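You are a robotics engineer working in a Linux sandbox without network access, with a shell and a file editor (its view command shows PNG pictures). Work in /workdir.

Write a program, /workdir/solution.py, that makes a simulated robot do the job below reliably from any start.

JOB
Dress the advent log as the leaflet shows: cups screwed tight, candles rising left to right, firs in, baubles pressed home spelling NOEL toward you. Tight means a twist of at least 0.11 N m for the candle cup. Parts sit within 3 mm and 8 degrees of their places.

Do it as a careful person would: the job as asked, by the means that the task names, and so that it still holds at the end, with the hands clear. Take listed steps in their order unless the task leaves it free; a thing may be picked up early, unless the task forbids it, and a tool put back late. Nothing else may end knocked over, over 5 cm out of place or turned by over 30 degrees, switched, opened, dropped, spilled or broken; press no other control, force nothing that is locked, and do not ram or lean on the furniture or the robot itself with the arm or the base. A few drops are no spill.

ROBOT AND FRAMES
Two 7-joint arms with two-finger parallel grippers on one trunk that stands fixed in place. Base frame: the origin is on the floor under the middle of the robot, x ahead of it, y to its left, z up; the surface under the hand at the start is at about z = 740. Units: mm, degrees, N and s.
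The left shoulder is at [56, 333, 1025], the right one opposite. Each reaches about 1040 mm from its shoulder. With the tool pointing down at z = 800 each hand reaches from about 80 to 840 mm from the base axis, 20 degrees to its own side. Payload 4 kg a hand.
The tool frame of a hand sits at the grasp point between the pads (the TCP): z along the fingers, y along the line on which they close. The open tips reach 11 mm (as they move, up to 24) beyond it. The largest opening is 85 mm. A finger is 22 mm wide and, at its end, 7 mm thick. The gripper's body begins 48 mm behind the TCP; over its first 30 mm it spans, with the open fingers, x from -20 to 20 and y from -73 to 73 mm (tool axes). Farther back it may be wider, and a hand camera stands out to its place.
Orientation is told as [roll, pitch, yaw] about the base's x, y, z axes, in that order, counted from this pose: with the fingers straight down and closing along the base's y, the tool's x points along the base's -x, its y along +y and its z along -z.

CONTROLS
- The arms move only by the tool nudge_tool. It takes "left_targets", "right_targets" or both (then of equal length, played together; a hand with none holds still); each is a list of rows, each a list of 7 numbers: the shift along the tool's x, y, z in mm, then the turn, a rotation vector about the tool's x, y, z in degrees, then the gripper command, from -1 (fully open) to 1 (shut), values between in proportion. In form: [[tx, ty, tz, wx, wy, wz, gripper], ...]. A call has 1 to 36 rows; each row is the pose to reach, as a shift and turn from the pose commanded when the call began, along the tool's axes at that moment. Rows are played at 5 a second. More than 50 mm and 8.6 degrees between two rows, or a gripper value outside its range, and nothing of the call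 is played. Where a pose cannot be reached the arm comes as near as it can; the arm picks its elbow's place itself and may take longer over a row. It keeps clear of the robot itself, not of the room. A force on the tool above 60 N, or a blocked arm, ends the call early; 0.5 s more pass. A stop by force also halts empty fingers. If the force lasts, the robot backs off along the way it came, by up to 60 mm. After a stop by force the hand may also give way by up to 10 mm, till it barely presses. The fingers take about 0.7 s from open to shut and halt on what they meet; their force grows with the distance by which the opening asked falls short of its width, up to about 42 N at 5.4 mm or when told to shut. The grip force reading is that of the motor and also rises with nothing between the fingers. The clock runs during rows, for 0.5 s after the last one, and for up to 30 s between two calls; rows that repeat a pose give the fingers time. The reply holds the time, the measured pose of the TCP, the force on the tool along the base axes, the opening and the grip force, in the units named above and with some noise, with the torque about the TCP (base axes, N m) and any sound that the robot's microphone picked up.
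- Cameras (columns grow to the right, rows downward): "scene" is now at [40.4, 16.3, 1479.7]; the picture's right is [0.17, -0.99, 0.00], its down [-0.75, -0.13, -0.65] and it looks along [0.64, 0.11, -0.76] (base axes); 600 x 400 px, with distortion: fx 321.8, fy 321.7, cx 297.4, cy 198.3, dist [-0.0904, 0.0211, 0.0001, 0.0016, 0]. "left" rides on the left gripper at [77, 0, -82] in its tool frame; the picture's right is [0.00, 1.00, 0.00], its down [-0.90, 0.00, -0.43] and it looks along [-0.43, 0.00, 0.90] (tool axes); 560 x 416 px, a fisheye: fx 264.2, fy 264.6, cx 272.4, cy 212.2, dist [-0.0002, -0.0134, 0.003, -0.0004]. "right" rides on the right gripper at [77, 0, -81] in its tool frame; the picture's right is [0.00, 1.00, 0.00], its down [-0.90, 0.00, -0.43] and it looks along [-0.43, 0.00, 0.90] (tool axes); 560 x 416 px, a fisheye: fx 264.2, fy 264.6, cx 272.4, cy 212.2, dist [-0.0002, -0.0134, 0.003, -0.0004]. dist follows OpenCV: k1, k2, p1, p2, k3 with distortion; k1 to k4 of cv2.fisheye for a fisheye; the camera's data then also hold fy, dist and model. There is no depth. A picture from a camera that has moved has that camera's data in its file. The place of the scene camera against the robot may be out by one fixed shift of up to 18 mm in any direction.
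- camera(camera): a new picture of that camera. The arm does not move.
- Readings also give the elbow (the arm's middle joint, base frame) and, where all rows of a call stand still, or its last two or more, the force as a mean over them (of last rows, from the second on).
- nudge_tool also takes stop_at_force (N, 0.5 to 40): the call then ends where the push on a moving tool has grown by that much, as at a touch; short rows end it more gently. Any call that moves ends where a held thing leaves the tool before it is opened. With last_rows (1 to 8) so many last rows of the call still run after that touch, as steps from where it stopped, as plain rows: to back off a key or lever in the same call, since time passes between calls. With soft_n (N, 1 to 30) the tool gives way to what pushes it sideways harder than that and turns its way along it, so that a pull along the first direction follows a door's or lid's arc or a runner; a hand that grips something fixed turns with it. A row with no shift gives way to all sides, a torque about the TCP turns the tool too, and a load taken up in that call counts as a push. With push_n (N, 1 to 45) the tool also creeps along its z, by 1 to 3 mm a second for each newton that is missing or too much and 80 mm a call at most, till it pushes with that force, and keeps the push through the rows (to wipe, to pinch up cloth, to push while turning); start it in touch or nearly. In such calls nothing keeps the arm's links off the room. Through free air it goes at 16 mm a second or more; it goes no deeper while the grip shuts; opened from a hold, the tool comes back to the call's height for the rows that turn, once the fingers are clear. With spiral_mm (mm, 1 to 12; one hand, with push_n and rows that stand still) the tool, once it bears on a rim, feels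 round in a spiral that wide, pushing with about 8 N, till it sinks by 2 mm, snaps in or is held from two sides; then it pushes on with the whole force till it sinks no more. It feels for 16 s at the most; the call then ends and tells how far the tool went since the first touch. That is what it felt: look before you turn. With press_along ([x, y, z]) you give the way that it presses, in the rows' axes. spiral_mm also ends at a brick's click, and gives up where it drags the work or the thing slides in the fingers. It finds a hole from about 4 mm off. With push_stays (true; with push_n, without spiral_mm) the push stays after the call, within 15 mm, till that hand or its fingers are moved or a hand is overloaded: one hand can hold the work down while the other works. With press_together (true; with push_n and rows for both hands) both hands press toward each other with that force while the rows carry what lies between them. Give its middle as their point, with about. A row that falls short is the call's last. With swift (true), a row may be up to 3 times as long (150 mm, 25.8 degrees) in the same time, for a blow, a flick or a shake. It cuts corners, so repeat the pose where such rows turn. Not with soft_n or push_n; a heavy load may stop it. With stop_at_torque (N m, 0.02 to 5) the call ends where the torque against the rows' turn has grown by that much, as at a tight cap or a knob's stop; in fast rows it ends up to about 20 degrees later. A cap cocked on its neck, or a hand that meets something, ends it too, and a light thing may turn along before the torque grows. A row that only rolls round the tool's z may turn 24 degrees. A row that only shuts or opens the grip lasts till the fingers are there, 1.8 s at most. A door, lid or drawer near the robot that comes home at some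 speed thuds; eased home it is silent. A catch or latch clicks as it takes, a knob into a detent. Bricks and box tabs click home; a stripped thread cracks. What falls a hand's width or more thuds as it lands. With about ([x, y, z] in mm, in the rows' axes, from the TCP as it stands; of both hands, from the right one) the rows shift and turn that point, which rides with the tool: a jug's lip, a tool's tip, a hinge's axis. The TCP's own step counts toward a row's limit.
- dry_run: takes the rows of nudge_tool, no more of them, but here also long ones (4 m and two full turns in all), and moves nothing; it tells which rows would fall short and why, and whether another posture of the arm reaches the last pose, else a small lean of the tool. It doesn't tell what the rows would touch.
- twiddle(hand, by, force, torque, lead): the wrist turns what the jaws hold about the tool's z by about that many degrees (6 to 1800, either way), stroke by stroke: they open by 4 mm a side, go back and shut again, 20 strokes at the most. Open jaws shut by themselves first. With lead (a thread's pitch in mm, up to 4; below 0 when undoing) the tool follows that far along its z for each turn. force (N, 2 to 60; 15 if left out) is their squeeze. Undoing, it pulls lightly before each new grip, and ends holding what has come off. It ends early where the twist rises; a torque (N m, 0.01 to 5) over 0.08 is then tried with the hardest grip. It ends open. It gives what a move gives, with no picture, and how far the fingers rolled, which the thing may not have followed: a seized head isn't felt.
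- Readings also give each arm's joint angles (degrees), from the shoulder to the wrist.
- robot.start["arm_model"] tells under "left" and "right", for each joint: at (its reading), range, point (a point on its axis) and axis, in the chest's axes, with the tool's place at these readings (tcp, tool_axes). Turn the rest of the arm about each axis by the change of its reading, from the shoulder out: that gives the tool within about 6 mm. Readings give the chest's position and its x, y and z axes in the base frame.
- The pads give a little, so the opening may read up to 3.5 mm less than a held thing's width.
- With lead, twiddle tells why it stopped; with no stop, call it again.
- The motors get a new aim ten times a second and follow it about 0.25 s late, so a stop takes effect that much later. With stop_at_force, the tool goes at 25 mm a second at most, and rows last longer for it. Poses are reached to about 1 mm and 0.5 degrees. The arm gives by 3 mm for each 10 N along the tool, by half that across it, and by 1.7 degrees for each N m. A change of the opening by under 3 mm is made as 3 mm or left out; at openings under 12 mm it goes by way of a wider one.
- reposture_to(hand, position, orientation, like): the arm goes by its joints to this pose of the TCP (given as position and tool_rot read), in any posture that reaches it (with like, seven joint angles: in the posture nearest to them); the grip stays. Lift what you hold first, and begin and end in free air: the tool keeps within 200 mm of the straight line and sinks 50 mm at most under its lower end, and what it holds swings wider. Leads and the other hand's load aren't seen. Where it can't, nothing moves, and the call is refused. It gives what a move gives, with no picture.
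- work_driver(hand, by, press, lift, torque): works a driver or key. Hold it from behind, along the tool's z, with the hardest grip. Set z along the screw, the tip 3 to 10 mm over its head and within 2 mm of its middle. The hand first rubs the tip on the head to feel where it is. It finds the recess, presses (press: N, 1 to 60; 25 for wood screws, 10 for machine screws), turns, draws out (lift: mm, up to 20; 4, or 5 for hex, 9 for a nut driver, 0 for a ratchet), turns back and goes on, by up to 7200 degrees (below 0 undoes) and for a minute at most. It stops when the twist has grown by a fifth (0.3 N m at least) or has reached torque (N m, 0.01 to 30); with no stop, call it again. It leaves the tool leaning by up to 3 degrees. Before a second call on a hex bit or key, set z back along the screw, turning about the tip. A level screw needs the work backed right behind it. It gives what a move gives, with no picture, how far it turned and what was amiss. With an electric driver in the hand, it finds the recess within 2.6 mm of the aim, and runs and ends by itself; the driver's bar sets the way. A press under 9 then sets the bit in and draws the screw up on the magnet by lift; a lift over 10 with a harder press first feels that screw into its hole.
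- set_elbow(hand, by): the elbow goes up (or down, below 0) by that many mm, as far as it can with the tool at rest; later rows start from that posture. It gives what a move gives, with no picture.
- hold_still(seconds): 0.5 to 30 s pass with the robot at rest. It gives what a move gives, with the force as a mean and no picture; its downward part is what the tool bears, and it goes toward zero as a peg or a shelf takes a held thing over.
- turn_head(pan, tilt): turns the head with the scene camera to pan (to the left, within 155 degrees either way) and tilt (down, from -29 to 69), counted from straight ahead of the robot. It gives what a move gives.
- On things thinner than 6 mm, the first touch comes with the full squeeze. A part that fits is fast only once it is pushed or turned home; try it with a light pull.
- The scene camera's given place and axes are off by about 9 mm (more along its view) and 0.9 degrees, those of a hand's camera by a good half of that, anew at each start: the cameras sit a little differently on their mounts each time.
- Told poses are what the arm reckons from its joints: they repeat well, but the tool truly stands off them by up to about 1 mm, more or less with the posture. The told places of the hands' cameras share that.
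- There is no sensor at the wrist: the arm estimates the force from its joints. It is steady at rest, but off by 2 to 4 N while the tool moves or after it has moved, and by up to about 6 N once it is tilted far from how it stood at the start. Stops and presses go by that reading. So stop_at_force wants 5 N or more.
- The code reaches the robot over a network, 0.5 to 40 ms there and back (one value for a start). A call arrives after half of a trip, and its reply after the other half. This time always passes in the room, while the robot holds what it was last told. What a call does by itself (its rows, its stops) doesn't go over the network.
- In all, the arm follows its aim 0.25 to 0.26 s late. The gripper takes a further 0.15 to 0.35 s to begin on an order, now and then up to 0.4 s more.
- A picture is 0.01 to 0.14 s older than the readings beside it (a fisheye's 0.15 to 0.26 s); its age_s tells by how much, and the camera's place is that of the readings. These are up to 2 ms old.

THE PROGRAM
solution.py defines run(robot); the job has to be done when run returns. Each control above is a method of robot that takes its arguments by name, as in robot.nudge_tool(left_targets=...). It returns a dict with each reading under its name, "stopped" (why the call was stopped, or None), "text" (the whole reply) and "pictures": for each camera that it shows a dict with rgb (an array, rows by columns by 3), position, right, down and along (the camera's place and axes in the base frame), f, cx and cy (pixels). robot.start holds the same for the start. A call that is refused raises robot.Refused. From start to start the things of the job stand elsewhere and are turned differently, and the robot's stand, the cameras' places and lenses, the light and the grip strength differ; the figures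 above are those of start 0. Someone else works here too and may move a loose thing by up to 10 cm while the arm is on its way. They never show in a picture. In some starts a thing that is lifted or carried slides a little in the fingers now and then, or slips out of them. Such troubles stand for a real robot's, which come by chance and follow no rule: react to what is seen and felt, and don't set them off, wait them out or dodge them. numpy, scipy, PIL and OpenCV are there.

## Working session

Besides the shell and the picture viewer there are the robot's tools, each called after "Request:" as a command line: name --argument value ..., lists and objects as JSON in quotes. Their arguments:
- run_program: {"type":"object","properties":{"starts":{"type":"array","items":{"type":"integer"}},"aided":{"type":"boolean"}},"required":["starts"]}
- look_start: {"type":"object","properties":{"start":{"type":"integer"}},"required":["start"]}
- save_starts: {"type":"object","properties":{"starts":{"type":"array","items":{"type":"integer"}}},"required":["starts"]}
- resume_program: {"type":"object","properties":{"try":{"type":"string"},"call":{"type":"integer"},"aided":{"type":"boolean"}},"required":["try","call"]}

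Start 0 reads:
time: 0.0
left_position: [283.6, 597.9, 1101.9]
left_tool_rot: [-0.1, 0.0, 0.1]
left_wrist_force: [0.0, 0.0, 0.0]
left_ft_torque: [0.0, 0.0, 0.0]
left_finger_gap: 85.2
left_grasp_force: 0.1
left_joint angles: [-54.7, 5.2, -4.8, 90.8, 0.4, 84.1, -130.2]
left_elbow: [76.9, 363.9, 1444.0]
right_position: [438.2, -139.5, 1086.9]
right_tool_rot: [0.0, 0.0, 0.0]
right_wrist_force: [0.0, 0.0, 0.0]
right_ft_torque: [0.0, 0.0, 0.0]
right_finger_gap: 85.2
right_grasp_force: 0.0
right_joint angles: [4.0, 18.1, -31.9, 80.2, 9.5, 84.4, 144.4]
right_elbow: [188.1, -327.0, 1425.9]
chest position: [-0.1, -0.1, 1024.7]
chest axes: [[1.0, 0.0004, 0.0], [-0.0004, 1.0, 0.0], [0.0, 0.0, 1.0]]
head pan, tilt: [9.6, 49.2]
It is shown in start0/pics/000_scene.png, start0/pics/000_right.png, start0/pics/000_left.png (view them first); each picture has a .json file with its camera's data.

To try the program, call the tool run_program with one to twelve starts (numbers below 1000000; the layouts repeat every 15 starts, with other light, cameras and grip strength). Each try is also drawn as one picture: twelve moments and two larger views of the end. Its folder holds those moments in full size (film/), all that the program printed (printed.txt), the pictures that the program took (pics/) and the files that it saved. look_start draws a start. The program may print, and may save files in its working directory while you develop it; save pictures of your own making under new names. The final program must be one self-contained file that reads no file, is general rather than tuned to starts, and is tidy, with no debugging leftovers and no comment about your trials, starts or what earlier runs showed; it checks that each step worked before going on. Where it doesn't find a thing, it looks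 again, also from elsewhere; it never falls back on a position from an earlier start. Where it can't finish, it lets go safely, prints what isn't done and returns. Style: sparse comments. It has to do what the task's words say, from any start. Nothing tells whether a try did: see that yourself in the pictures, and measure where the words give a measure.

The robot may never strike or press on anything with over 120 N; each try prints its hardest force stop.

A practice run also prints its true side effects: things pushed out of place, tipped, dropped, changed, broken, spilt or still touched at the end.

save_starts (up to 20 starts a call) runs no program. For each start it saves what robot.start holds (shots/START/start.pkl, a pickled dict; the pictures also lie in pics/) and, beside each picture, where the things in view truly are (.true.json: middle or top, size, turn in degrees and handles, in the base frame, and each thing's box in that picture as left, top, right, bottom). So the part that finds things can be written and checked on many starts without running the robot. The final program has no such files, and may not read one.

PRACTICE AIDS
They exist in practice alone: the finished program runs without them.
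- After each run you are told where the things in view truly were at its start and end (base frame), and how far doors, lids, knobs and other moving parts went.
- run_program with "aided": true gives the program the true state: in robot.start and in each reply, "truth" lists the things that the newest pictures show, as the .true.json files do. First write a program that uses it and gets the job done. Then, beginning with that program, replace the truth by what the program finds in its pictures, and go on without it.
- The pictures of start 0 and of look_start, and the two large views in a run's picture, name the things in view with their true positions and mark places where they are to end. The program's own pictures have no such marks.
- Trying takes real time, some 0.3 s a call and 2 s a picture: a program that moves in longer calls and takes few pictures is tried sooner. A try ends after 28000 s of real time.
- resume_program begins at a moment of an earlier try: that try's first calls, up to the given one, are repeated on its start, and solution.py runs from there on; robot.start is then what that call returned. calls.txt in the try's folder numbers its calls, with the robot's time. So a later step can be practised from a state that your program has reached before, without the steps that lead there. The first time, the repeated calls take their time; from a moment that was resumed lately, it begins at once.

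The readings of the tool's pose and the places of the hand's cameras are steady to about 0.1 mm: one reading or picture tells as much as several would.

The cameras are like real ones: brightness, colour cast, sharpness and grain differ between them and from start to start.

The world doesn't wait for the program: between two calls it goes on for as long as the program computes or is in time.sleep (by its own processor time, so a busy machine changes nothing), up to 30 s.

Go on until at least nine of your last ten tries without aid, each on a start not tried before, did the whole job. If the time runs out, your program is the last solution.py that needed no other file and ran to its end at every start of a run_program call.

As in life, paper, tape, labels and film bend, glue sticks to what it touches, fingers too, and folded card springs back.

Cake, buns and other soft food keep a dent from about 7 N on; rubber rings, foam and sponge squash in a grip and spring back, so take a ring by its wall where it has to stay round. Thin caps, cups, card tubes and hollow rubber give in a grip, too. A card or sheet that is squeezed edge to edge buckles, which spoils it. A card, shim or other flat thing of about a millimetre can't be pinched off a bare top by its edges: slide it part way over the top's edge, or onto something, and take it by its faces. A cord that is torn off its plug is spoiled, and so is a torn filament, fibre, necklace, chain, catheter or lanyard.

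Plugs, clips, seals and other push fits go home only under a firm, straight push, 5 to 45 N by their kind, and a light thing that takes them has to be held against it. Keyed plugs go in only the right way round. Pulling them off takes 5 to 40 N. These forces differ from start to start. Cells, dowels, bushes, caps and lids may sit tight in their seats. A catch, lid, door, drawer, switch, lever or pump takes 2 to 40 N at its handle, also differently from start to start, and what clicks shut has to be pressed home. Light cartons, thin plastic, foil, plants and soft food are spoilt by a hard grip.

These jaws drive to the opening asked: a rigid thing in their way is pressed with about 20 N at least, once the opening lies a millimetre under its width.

```bash
cd /workdir && ls -laR . | head -50 && cat start0/pics/*.json
```

```text
.:
total 16
drwxr-xr-x  4 agent agent 4096 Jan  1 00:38 .
drwxr-xr-x 22 root  root  4096 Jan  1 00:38 ..
drwxr-xr-x  2 agent agent 4096 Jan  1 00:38 pics
drwxr-xr-x  3 agent agent 4096 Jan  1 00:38 start0

./pics:
total 8
drwxr-xr-x 2 agent agent 4096 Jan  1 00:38 .
drwxr-xr-x 4 agent agent 4096 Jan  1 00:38 ..

./start0:
total 12
drwxr-xr-x 3 agent agent 4096 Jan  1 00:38 .
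drwxr-xr-x 4 agent agent 4096 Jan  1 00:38 ..
drwxr-xr-x 2 agent agent 4096 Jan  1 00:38 pics

./start0/pics:
total 1052
drwxr-xr-x 2 agent agent   4096 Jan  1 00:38 .
drwxr-xr-x 3 agent agent   4096 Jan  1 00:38 ..
-rw-r--r-- 1 agent agent    272 Jan  1  1970 000_left.json
-rw-r--r-- 1 agent agent 328322 Jan  1  1970 000_left.png
-rw-r--r-- 1 agent agent    273 Jan  1  1970 000_right.json
-rw-r--r-- 1 agent agent 371043 Jan  1  1970 000_right.png
-rw-r--r-- 1 agent agent    272 Jan  1  1970 000_scene.json
-rw-r--r-- 1 agent agent 348611 Jan  1  1970 000_scene.png
{"position": [207.0, 597.6, 1183.2], "right": [-0.0014, 1.0, -0.0035], "down": [0.9027, 0.0028, 0.4301], "along": [0.4301, -0.0025, -0.9027], "f": 264.2, "cx": 272.4, "cy": 212.2, "fy": 264.6, "dist": [-0.0002, -0.0134, 0.003, -0.0004], "model": "fisheye", "age_s": 0.218}{"position": [361.6, -139.9, 1169.2], "right": [-0.0009, 1.0, -0.0026], "down": [0.9028, 0.0019, 0.4299], "along": [0.4299, -0.0019, -0.9028], "f": 264.2, "cx": 272.4, "cy": 212.2, "fy": 264.6, "dist": [-0.0002, -0.0134, 0.003, -0.0004], "model": "fisheye", "age_s": 0.222}{"position": [40.4, 16.3, 1479.7], "right": [0.1674, -0.9859, 0.0], "down": [-0.7465, -0.1268, -0.6531], "along": [0.6439, 0.1093, -0.7572], "f": 321.8, "cx": 297.4, "cy": 198.3, "fy": 321.7, "dist": [-0.0904, 0.0211, 0.0001, 0.0016, 0], "model": "radial", "age_s": 0.033}
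```

View /workdir/start0/pics/000_scene.png

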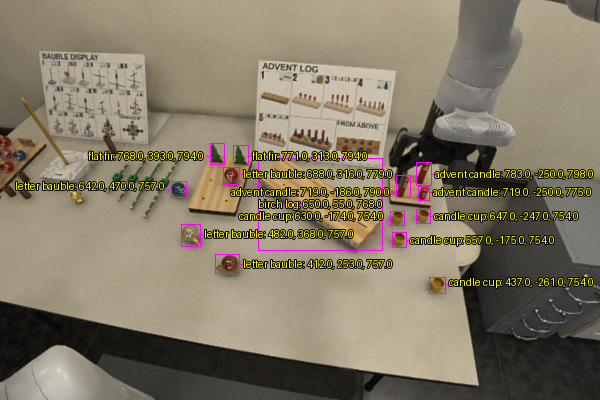

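View /workdir/start0/pics/000_right.png

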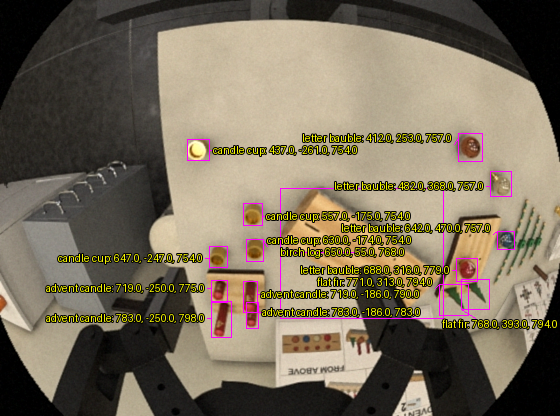

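View /workdir/start0/pics/000_left.png

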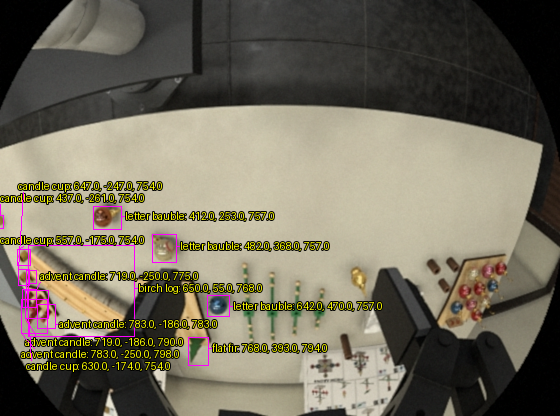

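Request:
save_starts --starts '[0,1,2,3,4,5,6,7,8,9,10,11,12,13,14]'

```text
shots/0: start.pkl, pics/000_scene.true.json, pics/000_right.true.json, pics/000_left.true.json
shots/1: start.pkl, pics/000_scene.true.json, pics/000_right.true.json, pics/000_left.true.json
shots/2: start.pkl, pics/000_scene.true.json, pics/000_right.true.json, pics/000_left.true.json
shots/3: start.pkl, pics/000_scene.true.json, pics/000_right.true.json, pics/000_left.true.json
shots/4: start.pkl, pics/000_scene.true.json, pics/000_right.true.json, pics/000_left.true.json
shots/5: start.pkl, pics/000_scene.true.json, pics/000_right.true.json, pics/000_left.true.json
shots/6: start.pkl, pics/000_scene.true.json, pics/000_right.true.json, pics/000_left.true.json
shots/7: start.pkl, pics/000_scene.true.json, pics/000_right.true.json, pics/000_left.true.json
shots/8: start.pkl, pics/000_scene.true.json, pics/000_right.true.json, pics/000_left.true.json
shots/9: start.pkl, pics/000_scene.true.json, pics/000_right.true.json, pics/000_left.true.json
shots/10: start.pkl, pics/000_scene.true.json, pics/000_right.true.json, pics/000_left.true.json
shots/11: start.pkl, pics/000_scene.true.json, pics/000_right.true.json, pics/000_left.true.json
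shots/12: start.pkl, pics/000_scene.true.json, pics/000_right.true.json, pics/000_left.true.json
shots/13: start.pkl, pics/000_scene.true.json, pics/000_right.true.json, pics/000_left.true.json
shots/14: start.pkl, pics/000_scene.true.json, pics/000_right.true.json, pics/000_left.true.json
```

```bash
cd /workdir && ls -R . | head -60; nproc; free -g; python3 -c "import cv2, scipy, numpy, sys; print(cv2.__version__, scipy.__version__, numpy.__version__, sys.version)"; pip list 2>/dev/null
```

```text
.:
pics
shots
start0

./pics:

./shots:
0
1
10
11
12
13
14
2
3
4
5
6
7
8
9

./shots/0:
pics
start.pkl

./shots/0/pics:
000_left.json
000_left.png
000_left.true.json
000_right.json
000_right.png
000_right.true.json
000_scene.json
000_scene.png
000_scene.true.json

./shots/1:
pics
start.pkl

./shots/1/pics:
000_left.json
000_left.png
000_left.true.json
000_right.json
000_right.png
000_right.true.json
000_scene.json
000_scene.png
000_scene.true.json

./shots/10:
pics
start.pkl

./shots/10/pics:
000_left.json
2
               total        used        free      shared  buff/cache   available
Mem:               3           0           3           0           0           3
Swap:              0           0           0
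4.12.0 1.16.1 2.3.5 3.13.15 (main, Aug  5 2026, 12:25:43) [GCC 15.3.0]
```

```bash
cd /workdir && cat shots/0/pics/000_scene.true.json; echo; python3 -c "
import pickle
s=pickle.load(open('shots/0/start.pkl','rb'))
for k,v in s.items():
    if k=='pictures':
        for c,p in v.items(): print(c,{a:(b if a!='rgb' else b.shape) for a,b in p.items()})
    else: print(k,':',v)
"
```

```text
{"time_s": 0.0, "things": [{"name": "birch log", "centre": [650.0, 55.0, 768.0], "size": [360.0, 114.0, 56.0], "yaw": -123.0, "tilt": 0, "foot_top_z": [740.0, 796.0], "box": [258, 158, 382, 250]}, {"name": "advent candle", "centre": [719.0, -250.0, 775.0], "size": [22.0, 22.0, 62.0], "yaw": -90.0, "tilt": 0, "foot_top_z": [744.0, 806.0], "box": [418, 186, 429, 200]}, {"name": "advent candle", "centre": [783.0, -186.0, 783.0], "size": [22.0, 22.0, 77.0], "yaw": -90.0, "tilt": 0, "foot_top_z": [744.0, 821.0]}, {"name": "advent candle", "centre": [719.0, -186.0, 790.0], "size": [22.0, 22.0, 92.0], "yaw": -90.0, "tilt": 0, "foot_top_z": [744.0, 836.0], "box": [396, 175, 410, 197]}, {"name": "advent candle", "centre": [783.0, -250.0, 798.0], "size": [22.0, 22.0, 107.0], "yaw": -90.0, "tilt": 0, "foot_top_z": [744.0, 851.0], "box": [416, 162, 431, 185]}, {"name": "flat fir", "centre": [768.0, 393.0, 794.0], "size": [48.0, 4.0, 92.0], "yaw": -88.0, "tilt": 0, "foot_top_z": [748.0, 840.0], "box": [210, 143, 224, 164]}, {"name": "flat fir", "centre": [771.0, 313.0, 794.0], "size": [48.0, 4.0, 92.0], "yaw": -88.0, "tilt": 0, "foot_top_z": [748.0, 840.0], "box": [233, 145, 248, 165]}, {"name": "candle cup", "centre": [557.0, -175.0, 754.0], "size": [30.0, 30.0, 28.0], "yaw": -95.0, "tilt": 0, "foot_top_z": [740.0, 768.0], "box": [392, 232, 406, 247]}, {"name": "letter bauble", "centre": [688.0, 316.0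, 779.0], "size": [45.0, 45.0, 67.0], "yaw": -88.0, "tilt": 0, "foot_top_z": [746.0, 813.0], "box": [223, 167, 239, 184]}, {"name": "candle cup", "centre": [437.0, -261.0, 754.0], "size": [30.0, 30.0, 28.0], "yaw": 57.0, "tilt": 0, "foot_top_z": [740.0, 768.0], "box": [429, 277, 445, 293]}, {"name": "letter bauble", "centre": [482.0, 368.0, 757.0], "size": [45.0, 45.0, 67.0], "yaw": -128.0, "tilt": 62, "foot_top_z": [722.0, 793.0], "box": [181, 224, 200, 246]}, {"name": "candle cup", "centre": [630.0, -174.0, 754.0], "size": [30.0, 30.0, 28.0], "yaw": -52.0, "tilt": 0, "foot_top_z": [740.0, 768.0], "box": [390, 211, 404, 225]}, {"name": "letter bauble", "centre": [642.0, 470.0, 757.0], "size": [45.0, 45.0, 67.0], "yaw": 6.0, "tilt": 62, "foot_top_z": [722.0, 793.0], "box": [171, 181, 186, 197]}, {"name": "candle cup", "centre": [647.0, -247.0, 754.0], "size": [30.0, 30.0, 28.0], "yaw": 112.0, "tilt": 0, "foot_top_z": [740.0, 768.0], "box": [416, 209, 430, 223]}, {"name": "letter bauble", "centre": [412.0, 253.0, 757.0], "size": [45.0, 45.0, 67.0], "yaw": 101.0, "tilt": 62, "foot_top_z": [722.0, 793.0], "box": [215, 254, 239, 273]}]}
stopped : None
text : time: 0.0
left_position: [283.6, 597.9, 1101.9]
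left_tool_rot: [-0.1, 0.0, 0.1]
left_wrist_force: [0.0, 0.0, 0.0]
left_ft_torque: [0.0, 0.0, 0.0]
left_finger_gap: 85.2
left_grasp_force: 0.1
left_joint angles: [-54.7, 5.2, -4.8, 90.8, 0.4, 84.1, -130.2]
left_elbow: [76.9, 363.9, 1444.0]
right_position: [438.2, -139.5, 1086.9]
right_tool_rot: [0.0, 0.0, 0.0]
right_wrist_force: [0.0, 0.0, 0.0]
right_ft_torque: [0.0, 0.0, 0.0]
right_finger_gap: 85.2
right_grasp_force: 0.0
right_joint angles: [4.0, 18.1, -31.9, 80.2, 9.5, 84.4, 144.4]
right_elbow: [188.1, -327.0, 1425.9]
chest position: [-0.1, -0.1, 1024.7]
chest axes: [[1.0, 0.0004, 0.0], [-0.0004, 1.0, 0.0], [0.0, 0.0, 1.0]]
head pan, tilt: [9.6, 49.2]
time : 0.0
left_position : [283.6, 597.9, 1101.9]
left_tool_rot : [-0.1, 0.0, 0.1]
left_wrist_force : [0.0, 0.0, 0.0]
left_ft_torque : [0.0, 0.0, 0.0]
left_finger_gap : 85.2
left_grasp_force : 0.1
left_joint angles : [-54.7, 5.2, -4.8, 90.8, 0.4, 84.1, -130.2]
left_elbow : [76.9, 363.9, 1444.0]
right_position : [438.2, -139.5, 1086.9]
right_tool_rot : [0.0, 0.0, 0.0]
right_wrist_force : [0.0, 0.0, 0.0]
right_ft_torque : [0.0, 0.0, 0.0]
right_finger_gap : 85.2
right_grasp_force : 0.0
right_joint angles : [4.0, 18.1, -31.9, 80.2, 9.5, 84.4, 144.4]
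right_elbow : [188.1, -327.0, 1425.9]
chest position : [-0.1, -0.1, 1024.7]
chest axes : [[1.0, 0.0004, 0.0], [-0.0004, 1.0, 0.0], [0.0, 0.0, 1.0]]
head pan, tilt : [9.6, 49.2]
scene {'position': array([  40.4,   16.3, 1479.7]), 'right': array([ 0.1674, -0.9859,  0.    ]), 'down': array([-0.7465, -0.1268, -0.6531]), 'along': array([ 0.6439,  0.1093, -0.7572]), 'f': 321.8, 'cx': 297.4, 'cy': 198.3, 'fy': 321.7, 'dist': array([-0.0904,  0.0211,  0.0001,  0.0016,  0.    ]), 'model': 'radial', 'age_s': 0.033, 'rgb': (400, 600, 3)}
right {'position': array([ 361.6, -139.9, 1169.2]), 'right': array([-9.0e-04,  1.0e+00, -2.6e-03]), 'down': array([0.9028, 0.0019, 0.4299]), 'along': array([ 0.4299, -0.0019, -0.9028]), 'f': 264.2, 'cx': 272.4, 'cy': 212.2, 'fy': 264.6, 'dist': array([-0.0002, -0.0134,  0.003 , -0.0004]), 'model': 'fisheye', 'age_s': 0.222, 'rgb': (416, 560, 3)}
left {'position': array([ 207. ,  597.6, 1183.2]), 'right': array([-0.0014,  1.    , -0.0035]), 'down': array([0.9027, 0.0028, 0.4301]), 'along': array([ 0.4301, -0.0025, -0.9027]), 'f': 264.2, 'cx': 272.4, 'cy': 212.2, 'fy': 264.6, 'dist': array([-0.0002, -0.0134,  0.003 , -0.0004]), 'model': 'fisheye', 'age_s': 0.218, 'rgb': (416, 560, 3)}
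arm_model : {'left': {'at': [-54.68, 5.16, -4.81, 90.81, 0.4, 84.1, -130.22], 'range': [[-175.0, 175.0], [-126.0, 126.0], [-175.0, 175.0], [2.0, 145.0], [-175.0, 175.0], [-117.0, 117.0], [-175.0, 175.0]], 'point': [[60.0, 330.0, -128.4], [55.6, 333.1, 0.0], [61.4, 352.2, 209.5], [77.2, 363.6, 419.1], [215.8, 517.9, 397.5], [283.8, 598.3, 386.5], [284.0, 598.0, 219.1]], 'axis': [[0.0, 0.0, -1.0], [-0.8159, 0.5782, 0.0], [0.052, 0.0734, 0.9959], [-0.7647, 0.6443, -0.0075], [0.6415, 0.7601, -0.1037], [-0.7643, 0.6449, -0.0007], [-0.0001, -0.0012, -1.0]], 'slides': [False, False, False, False, False, False, False], 'tcp': [283.9, 597.8, 77.0], 'tool_axes': [[-1.0, -0.0012, 0.0001], [-0.0012, 1.0, -0.0012], [-0.0001, -0.0012, -1.0]]}, 'right': {'at': [4.02, 18.09, -31.94, 80.16, 9.5, 84.44, 144.42], 'range': [[-175.0, 175.0], [-126.0, 126.0], [-175.0, 175.0], [2.0, 145.0], [-175.0, 175.0], [-117.0, 117.0], [-175.0, 175.0]], 'point': [[60.0, -330.0, -128.4], [60.4, -335.4, 0.0], [126.0, -337.1, 200.0], [187.5, -327.4, 401.0], [352.6, -201.5, 381.8], [438.3, -139.9, 371.5], [438.1, -139.8, 204.1]], 'axis': [[0.0, 0.0, 1.0], [-0.0701, 0.9975, 0.0], [-0.3097, -0.0217, -0.9506], [-0.5611, 0.8113, 0.1642], [-0.8092, -0.5794, 0.0971], [-0.5822, 0.8131, 0.0], [0.0001, 0.0001, 1.0]], 'slides': [False, False, False, False, False, False, False], 'tcp': [438.1, -139.8, 62.0], 'tool_axes': [[-1.0, -0.0005, 0.0001], [-0.0005, 1.0, -0.0001], [-0.0001, -0.0001, -1.0]]}}
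```

```bash
cd /workdir && mkdir -p v && python3 -c "
import cv2, numpy as np
im=cv2.imread('shots/0/pics/000_scene.png')
cv2.imwrite('v/a.png',cv2.resize(im[40:320,160:480],None,fx=4,fy=4,interpolation=cv2.INTER_CUBIC))
"
```

```text
(no output)
```

View /workdir/v/a.png

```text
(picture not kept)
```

```bash
cd /workdir && python3 -c "
import cv2, numpy as np
for name,rng in (('a',range(0,6)),('b',range(6,12)),('c',range(12,15))):
    ims=[cv2.imread(f'shots/{i}/pics/000_scene.png') for i in rng]
    for i,im in zip(rng,ims): cv2.putText(im,str(i),(5,25),0,0.9,(0,0,255),2)
    while len(ims)%3: ims.append(np.zeros_like(ims[0]))
    cv2.imwrite(f'v/{name}.png',np.vstack([np.hstack(ims[j:j+3]) for j in range(0,len(ims),3)]))
"
python3 - <<'E'
import json,pickle
for i in range(15):
    T={}
    for c in ('scene','left','right'):
        for t in json.load(open(f'/workdir/shots/{i}/pics/000_{c}.true.json'))['things']:
            T[(t['name'],tuple(t['centre']))]=t
    s=pickle.load(open(f'/workdir/shots/{i}/start.pkl','rb'))
    print('---',i,s['left_position'],s['left_tool_rot'],s['right_position'],s['right_tool_rot'],s['head pan, tilt'],s['chest position'])
    for n in ('birch log','candle cup','advent candle','flat fir','letter bauble'):
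        print('  ',n,[ (*map(int,t['centre']),int(t['yaw']),int(t['tilt']))+((int(t['size'][2]),) if n=='advent candle' else ()) for k,t in T.items() if k[0]==n])
    print('  other',set(k[0] for k in T)-set(('birch log','candle cup','advent candle','flat fir','letter bauble')))
E
```

```text
--- 0 [283.6, 597.9, 1101.9] [-0.1, 0.0, 0.1] [438.2, -139.5, 1086.9] [0.0, 0.0, 0.0] [9.6, 49.2] [-0.1, -0.1, 1024.7]
   birch log [(650, 55, 768, -123, 0)]
   candle cup [(557, -175, 754, -95, 0), (437, -261, 754, 57, 0), (630, -174, 754, -52, 0), (647, -247, 754, 112, 0)]
   advent candle [(719, -250, 775, -90, 0, 62), (783, -186, 783, -90, 0, 77), (719, -186, 790, -90, 0, 92), (783, -250, 798, -90, 0, 107)]
   flat fir [(768, 393, 794, -88, 0), (771, 313, 794, -88, 0)]
   letter bauble [(688, 316, 779, -88, 0), (482, 368, 757, -128, 62), (642, 470, 757, 6, 62), (412, 253, 757, 101, 62)]
  other set()
--- 1 [426.7, 170.7, 1084.3] [0.0, 0.1, 0.0] [476.8, -260.4, 1039.1] [0.0, 0.0, 0.0] [-5.8, 53.5] [-0.0, 0.1, 1024.8]
   birch log [(716, -80, 768, -92, 0)]
   candle cup [(493, -261, 754, 17, 0), (531, -410, 754, -36, 0), (581, -208, 754, 107, 0), (627, -311, 754, -89, 0)]
   advent candle [(710, -416, 775, -82, 0, 62), (764, -344, 783, -82, 0, 77), (701, -353, 790, -82, 0, 92), (773, -407, 798, -82, 0, 107)]
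   flat fir [(765, 281, 794, -89, 0), (767, 201, 794, -89, 0)]
   letter bauble [(685, 204, 779, -89, 0), (399, 130, 757, -76, 62), (618, 319, 765, 132, 103), (513, 71, 757, -101, 62)]
  other {'candle rack'}
--- 2 [401.7, 223.2, 1097.8] [0.0, 0.0, 0.0] [423.9, -178.1, 1082.0] [0.0, 0.0, 0.1] [5.1, 51.1] [0.0, 0.2, 1025.0]
   birch log [(629, 49, 768, 51, 0)]
   candle cup [(530, -226, 754, 62, 0), (473, -297, 754, -106, 0), (593, -173, 754, -77, 0), (652, -237, 754, -84, 0)]
   advent candle [(723, -271, 775, -87, 0, 62), (784, -204, 783, -87, 0, 77), (720, -207, 790, -87, 0, 92), (787, -268, 798, -87, 0, 107)]
   flat fir [(747, 355, 794, -90, 0), (747, 275, 794, -90, 0)]
   letter bauble [(665, 280, 779, -90, 0), (497, 313, 757, 74, 62), (715, 424, 757, 0, 62), (590, 280, 779, -90, 0)]
  other {'pick rack'}
--- 3 [485.6, 244.0, 1004.2] [0.0, 0.0, 0.0] [428.1, -168.1, 1094.4] [0.0, 0.0, 0.1] [5.6, 52.9] [0.1, -0.0, 1024.7]
   birch log [(710, 21, 768, -86, 0)]
   candle cup [(461, -236, 754, 152, 0), (410, -315, 754, -84, 0), (491, -165, 754, 142, 0), (603, -202, 754, -171, 0)]
   advent candle [(698, -290, 775, -86, 0, 62), (758, -222, 783, -86, 0, 77), (694, -226, 790, -86, 0, 92), (762, -286, 798, -86, 0, 107)]
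   flat fir [(793, 375, 794, -92, 0), (791, 295, 794, -92, 0)]
   letter bauble [(709, 302, 779, -92, 0), (484, 372, 757, -179, 62), (711, 372, 779, -92, 0), (544, 93, 757, 129, 62)]
  other {'pick rack'}
--- 4 [445.2, 114.1, 1079.2] [0.0, -0.1, 0.1] [456.9, -294.3, 1038.9] [0.1, 0.0, 0.0] [0.8, 53.2] [0.0, 0.1, 1025.0]
   birch log [(697, -65, 768, -104, 0)]
   candle cup [(539, -174, 754, 180, 0), (546, -433, 754, -32, 0), (613, -365, 754, -116, 0), (605, -307, 754, -107, 0)]
   advent candle [(751, -373, 775, -117, 0, 62), (837, -346, 783, -117, 0, 77), (780, -316, 790, -117, 0, 92), (808, -403, 798, -117, 0, 107)]
   flat fir [(747, 255, 794, -90, 0), (747, 175, 794, -90, 0)]
   letter bauble [(665, 180, 779, -90, 0), (489, 329, 757, 75, 62), (665, 250, 779, -90, 0), (379, 156, 757, 100, 62)]
  other {'pick rack'}
--- 5 [527.4, 131.5, 1000.7] [0.0, 0.0, 0.1] [483.5, -248.2, 1058.0] [0.0, 0.0, 0.1] [-0.9, 50.8] [-0.0, 0.0, 1024.7]
   birch log [(702, -83, 768, 104, 0)]
   candle cup [(551, -186, 754, 163, 0), (422, -327, 754, 60, 0), (545, -293, 754, -106, 0), (606, -353, 754, -103, 0)]
   advent candle [(707, -401, 775, -80, 0, 62), (759, -327, 783, -80, 0, 77), (696, -338, 790, -80, 0, 92), (770, -390, 798, -80, 0, 107)]
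   flat fir [(752, 251, 794, -91, 0), (751, 171, 794, -91, 0)]
   letter bauble [(669, 177, 779, -91, 0), (472, 312, 757, 94, 62), (626, 303, 763, 125, 91), (485, 131, 757, 108, 62)]
  other {'pick rack'}
--- 6 [448.9, 99.7, 1066.3] [0.0, 0.0, 0.0] [285.8, -592.5, 1098.1] [-0.1, 0.0, 0.0] [-1.0, 46.3] [-0.1, 0.0, 1025.0]
   birch log [(675, -79, 768, 117, 0)]
   candle cup [(425, -304, 754, -111, 0), (463, -362, 754, -50, 0), (536, -310, 754, -164, 0), (638, -397, 754, -36, 0)]
   advent candle [(720, -424, 775, -90, 0, 62), (784, -360, 783, -90, 0, 77), (720, -360, 790, -90, 0, 92), (784, -424, 798, -90, 0, 107)]
   flat fir [(765, 254, 794, -90, 0), (765, 174, 794, -90, 0)]
   letter bauble [(683, 180, 779, -90, 0), (538, 359, 757, 38, 62), (719, 315, 763, 117, 91), (382, 124, 757, 156, 62)]
  other {'pick rack'}
--- 7 [489.2, 236.6, 1029.7] [0.0, 0.0, 0.0] [438.8, -614.7, 1042.9] [0.0, 0.2, 0.2] [-3.0, 51.1] [0.0, -0.0, 1025.0]
   birch log [(680, 49, 768, -90, 0)]
   candle cup [(537, -16, 754, -169, 0), (482, -165, 754, -101, 0), (586, -156, 754, -141, 0), (594, -220, 754, -1, 0)]
   advent candle [(752, -278, 775, -87, 0, 62), (813, -211, 783, -87, 0, 77), (749, -214, 790, -87, 0, 92), (816, -275, 798, -87, 0, 107)]
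   flat fir [(758, 397, 794, -106, 0), (737, 320, 794, -106, 0)]
   letter bauble [(590, 151, 757, 81, 62), (414, 254, 757, -37, 62), (678, 414, 779, -106, 0), (491, 215, 757, -95, 62)]
  other {'pick rack'}
--- 8 [422.4, 181.1, 1100.3] [0.1, 0.0, 0.0] [325.7, -554.6, 1095.1] [0.0, 0.0, 0.0] [6.6, 58.9] [0.1, 0.1, 1024.7]
   birch log [(671, 33, 768, -84, 0)]
   candle cup [(421, -37, 754, -57, 0), (403, -183, 754, 148, 0), (507, -103, 754, -90, 0), (472, -246, 754, -178, 0)]
   advent candle [(741, -320, 775, -91, 0, 62), (806, -258, 783, -91, 0, 77), (742, -256, 790, -91, 0, 92), (805, -322, 798, -91, 0, 107)]
   flat fir [(779, 352, 794, -87, 0), (783, 272, 794, -87, 0)]
   letter bauble [(701, 273, 779, -87, 0), (483, 351, 757, -136, 62), (698, 343, 779, -87, 0), (517, 156, 757, -13, 62)]
  other set()
--- 9 [526.7, 276.6, 1009.7] [0.0, 0.0, 0.1] [500.9, -209.7, 1016.5] [0.0, 0.0, 0.1] [-0.3, 50.9] [-0.2, -0.1, 1024.7]
   birch log [(691, 18, 768, -79, 0)]
   candle cup [(551, -296, 754, -160, 0), (368, -328, 754, -126, 0), (532, -149, 754, -94, 0), (560, -241, 754, -63, 0)]
   advent candle [(781, -308, 775, -86, 0, 62), (840, -239, 783, -86, 0, 77), (776, -244, 790, -86, 0, 92), (845, -303, 798, -86, 0, 107)]
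   flat fir [(760, 340, 794, -91, 0), (759, 260, 794, -91, 0)]
   letter bauble [(677, 267, 779, -91, 0), (443, 373, 757, -83, 62), (723, 421, 757, -9, 62), (532, 91, 757, -140, 62)]
  other {'pick rack'}
--- 10 [506.4, 199.8, 1022.3] [-0.1, -0.1, 0.1] [288.3, -591.7, 1091.5] [0.0, 0.0, 0.0] [-4.2, 51.7] [-0.0, -0.0, 1024.7]
   birch log [(611, -59, 768, 54, 0)]
   candle cup [(506, -275, 754, -90, 0), (531, -368, 754, -160, 0), (675, -296, 754, 74, 0), (624, -383, 754, -93, 0)]
   advent candle [(704, -433, 775, -85, 0, 62), (762, -363, 783, -85, 0, 77), (699, -369, 790, -85, 0, 92), (768, -427, 798, -85, 0, 107)]
   flat fir [(747, 255, 794, -90, 0), (747, 175, 794, -90, 0)]
   letter bauble [(665, 180, 779, -90, 0), (420, 215, 757, -97, 62), (642, 317, 757, -70, 62), (590, 180, 779, -90, 0)]
  other {'pick rack'}
--- 11 [496.8, 221.2, 1009.2] [0.1, 0.0, 0.1] [504.4, -201.8, 1008.1] [0.1, 0.0, 0.0] [5.7, 51.0] [0.1, -0.0, 1024.8]
   birch log [(637, 18, 768, -98, 0)]
   candle cup [(516, -158, 754, -63, 0), (555, -357, 754, 155, 0), (584, -226, 754, -85, 0), (528, -263, 754, -102, 0)]
   advent candle [(695, -330, 775, -84, 0, 62), (752, -260, 783, -84, 0, 77), (689, -266, 790, -84, 0, 92), (759, -323, 798, -84, 0, 107)]
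   flat fir [(787, 379, 794, -94, 0), (782, 299, 794, -94, 0)]
   letter bauble [(700, 309, 779, -94, 0), (407, 364, 757, 24, 62), (705, 379, 779, -94, 0), (478, 171, 757, 145, 62)]
  other {'candle rack'}
--- 12 [488.7, 236.6, 1052.5] [0.0, 0.0, 0.0] [487.0, -241.0, 1072.2] [0.0, -0.1, 0.0] [5.8, 52.2] [-0.0, 0.3, 1024.8]
   birch log [(711, -20, 768, -100, 0)]
   candle cup [(515, -232, 754, -26, 0), (492, -350, 754, -168, 0), (595, -245, 754, -130, 0), (611, -382, 754, -32, 0)]
   advent candle [(713, -342, 775, -90, 0, 62), (777, -278, 783, -90, 0, 77), (713, -278, 790, -90, 0, 92), (777, -342, 798, -90, 0, 107)]
   flat fir [(747, 305, 794, -90, 0), (747, 225, 794, -90, 0)]
   letter bauble [(665, 230, 779, -90, 0), (489, 365, 757, -28, 62), (592, 382, 757, 125, 62), (427, 125, 757, 171, 62)]
  other {'pick rack'}
--- 13 [497.1, 220.0, 1034.3] [0.0, 0.0, 0.0] [318.9, -562.2, 1065.4] [0.0, 0.0, 0.0] [11.9, 61.0] [0.0, -0.3, 1024.9]
   birch log [(671, 16, 768, -90, 0)]
   candle cup [(474, -128, 754, 84, 0), (657, -342, 754, -90, 0), (621, -227, 754, 34, 0), (551, -315, 754, -173, 0)]
   advent candle [(725, -298, 775, -93, 0, 62), (793, -238, 783, -93, 0, 77), (729, -234, 790, -93, 0, 92), (789, -302, 798, -93, 0, 107)]
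   flat fir [(750, 328, 794, -94, 0), (744, 248, 794, -94, 0)]
   letter bauble [(662, 259, 779, -94, 0), (571, 388, 765, 72, 101), (670, 419, 757, -24, 62), (554, 218, 765, -117, 101)]
  other {'pick rack'}
--- 14 [498.0, 360.1, 1066.0] [0.0, 0.0, 0.0] [529.9, -119.4, 1001.7] [0.3, 0.0, 0.0] [12.4, 50.1] [0.1, 0.1, 1024.8]
   birch log [(688, 118, 768, -89, 0)]
   candle cup [(528, -13, 754, -2, 0), (525, -158, 754, -148, 0), (566, -67, 754, 22, 0), (607, -158, 754, -86, 0)]
   advent candle [(706, -223, 775, -87, 0, 62), (767, -156, 783, -87, 0, 77), (703, -159, 790, -87, 0, 92), (770, -219, 798, -87, 0, 107)]
   flat fir [(680, 513, 794, -65, 0), (714, 440, 794, -65, 0)]
   letter bauble [(637, 410, 779, -65, 0), (518, 327, 757, 146, 62), (608, 474, 779, -65, 0), (538, 178, 757, 98, 62)]
  other {'candle rack'}
```

View /workdir/v/a.png

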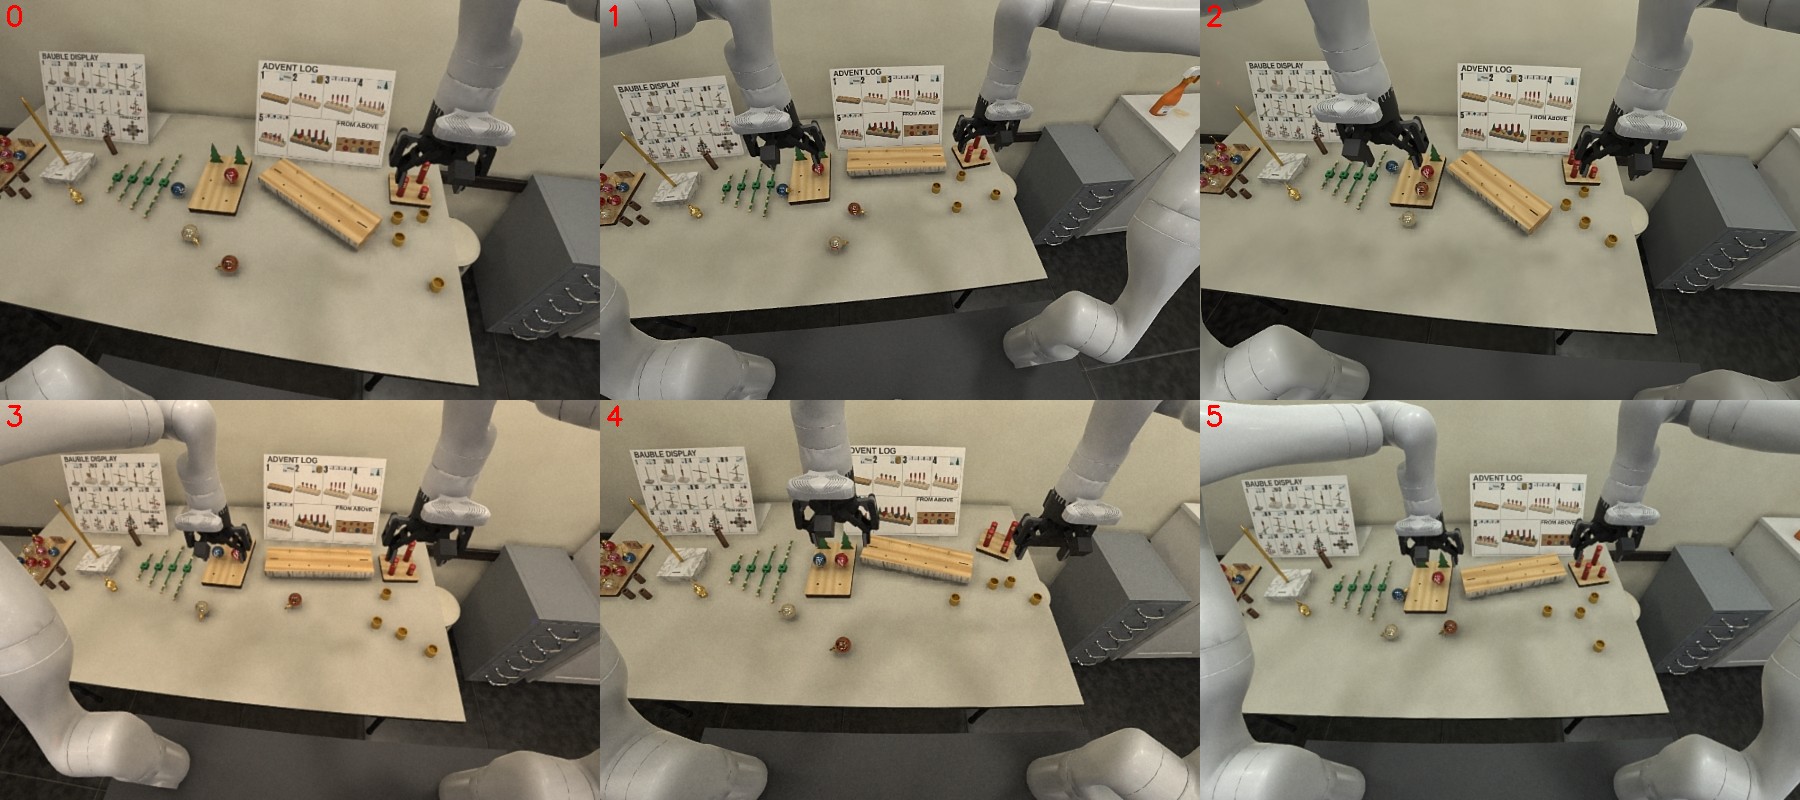

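View /workdir/v/b.png

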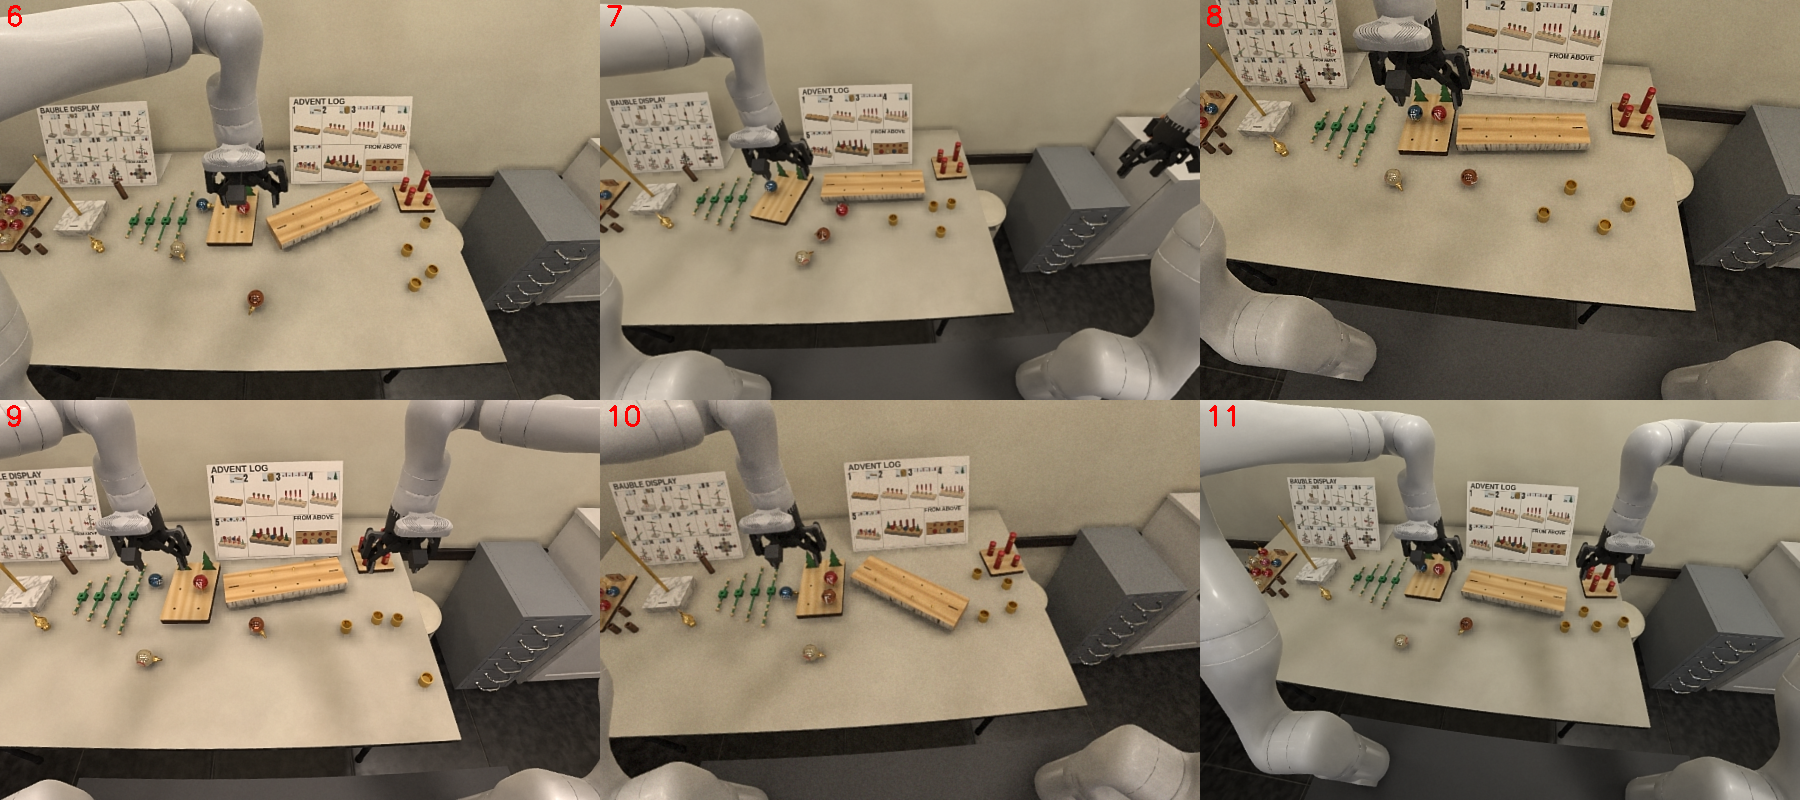

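View /workdir/v/c.png

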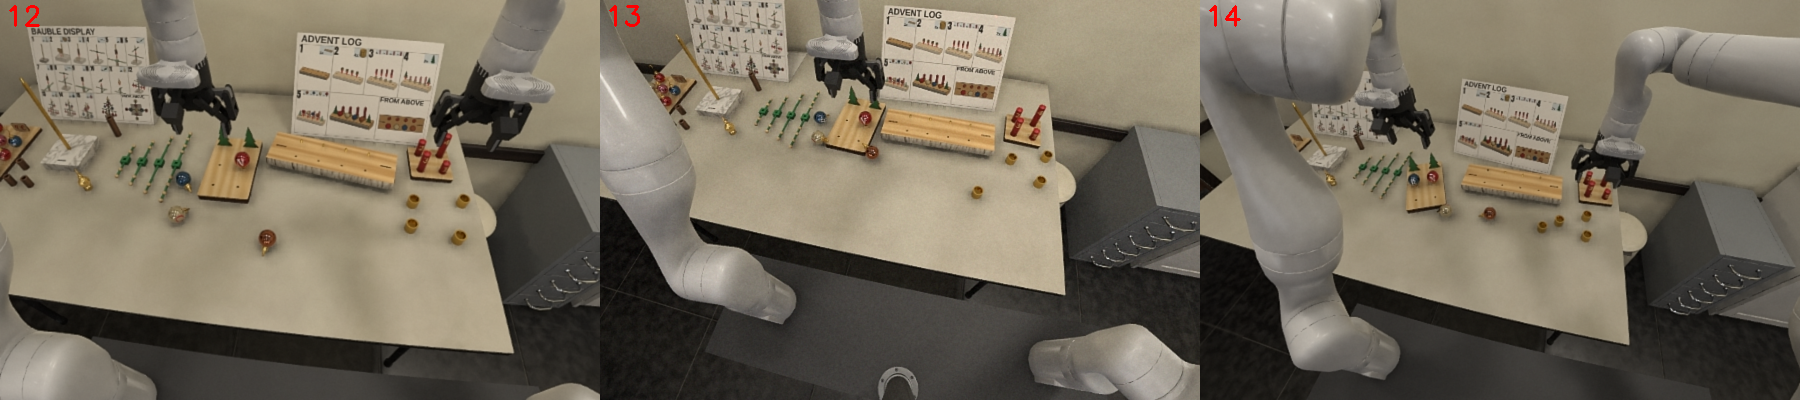

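```bash
cd /workdir && python3 -c "
import cv2, numpy as np, json
out=[]
for i in (2,5,6,10):
    im=cv2.imread(f'shots/{i}/pics/000_scene.png')
    t=[t for t in json.load(open(f'shots/{i}/pics/000_scene.true.json'))['things'] if t['name']=='birch log'][0]
    b=t['box']; cx=(b[0]+b[2])//2; cy=(b[1]+b[3])//2
    out.append(cv2.resize(im[cy-50:cy+50,cx-75:cx+75],None,fx=5,fy=5,interpolation=cv2.INTER_CUBIC))
cv2.imwrite('v/a.png',np.vstack([np.hstack(out[:2]),np.hstack(out[2:])]))
"
```

```text
(no output)
```

View /workdir/v/a.png

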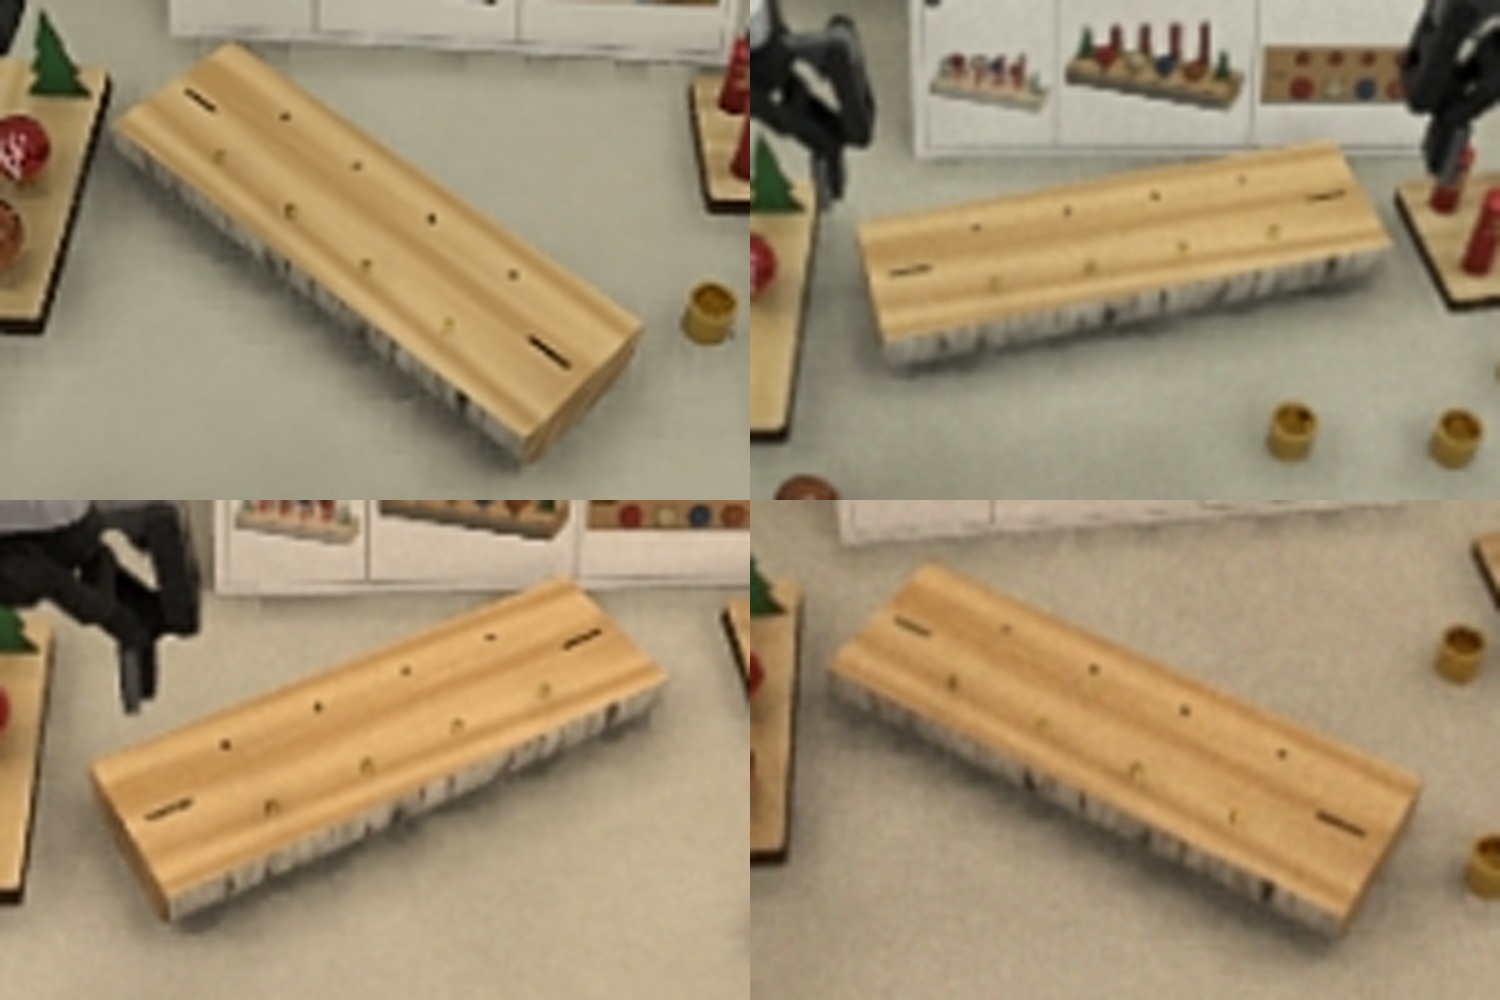

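Request:
look_start --start 2

```text
time: 0.0
left_position: [401.7, 223.2, 1097.8]
left_tool_rot: [0.0, 0.0, 0.0]
left_wrist_force: [0.0, 0.0, 0.0]
left_ft_torque: [0.0, 0.0, 0.0]
left_finger_gap: 85.1
left_grasp_force: 0.1
left_joint angles: [-40.3, 26.8, -87.9, 88.7, 26.8, 90.3, 132.8]
left_elbow: [193.0, 458.1, 1403.0]
right_position: [423.9, -178.1, 1082.0]
right_tool_rot: [0.0, 0.0, 0.1]
right_wrist_force: [0.0, 0.0, 0.0]
right_ft_torque: [0.0, 0.0, 0.0]
right_finger_gap: 85.1
right_grasp_force: 0.1
right_joint angles: [-11.6, 16.4, -45.7, 85.8, 11.7, 82.8, 145.6]
right_elbow: [170.1, -359.9, 1430.1]
chest position: [0.0, 0.2, 1025.0]
chest axes: [[1.0, 0.0, 0.0], [0.0, 1.0, 0.0], [0.0, 0.0, 1.0]]
head pan, tilt: [5.1, 51.1]
pictures: runs/002_start2/pics/000_scene.png, runs/002_start2/pics/000_right.png, runs/002_start2/pics/000_left.png
```

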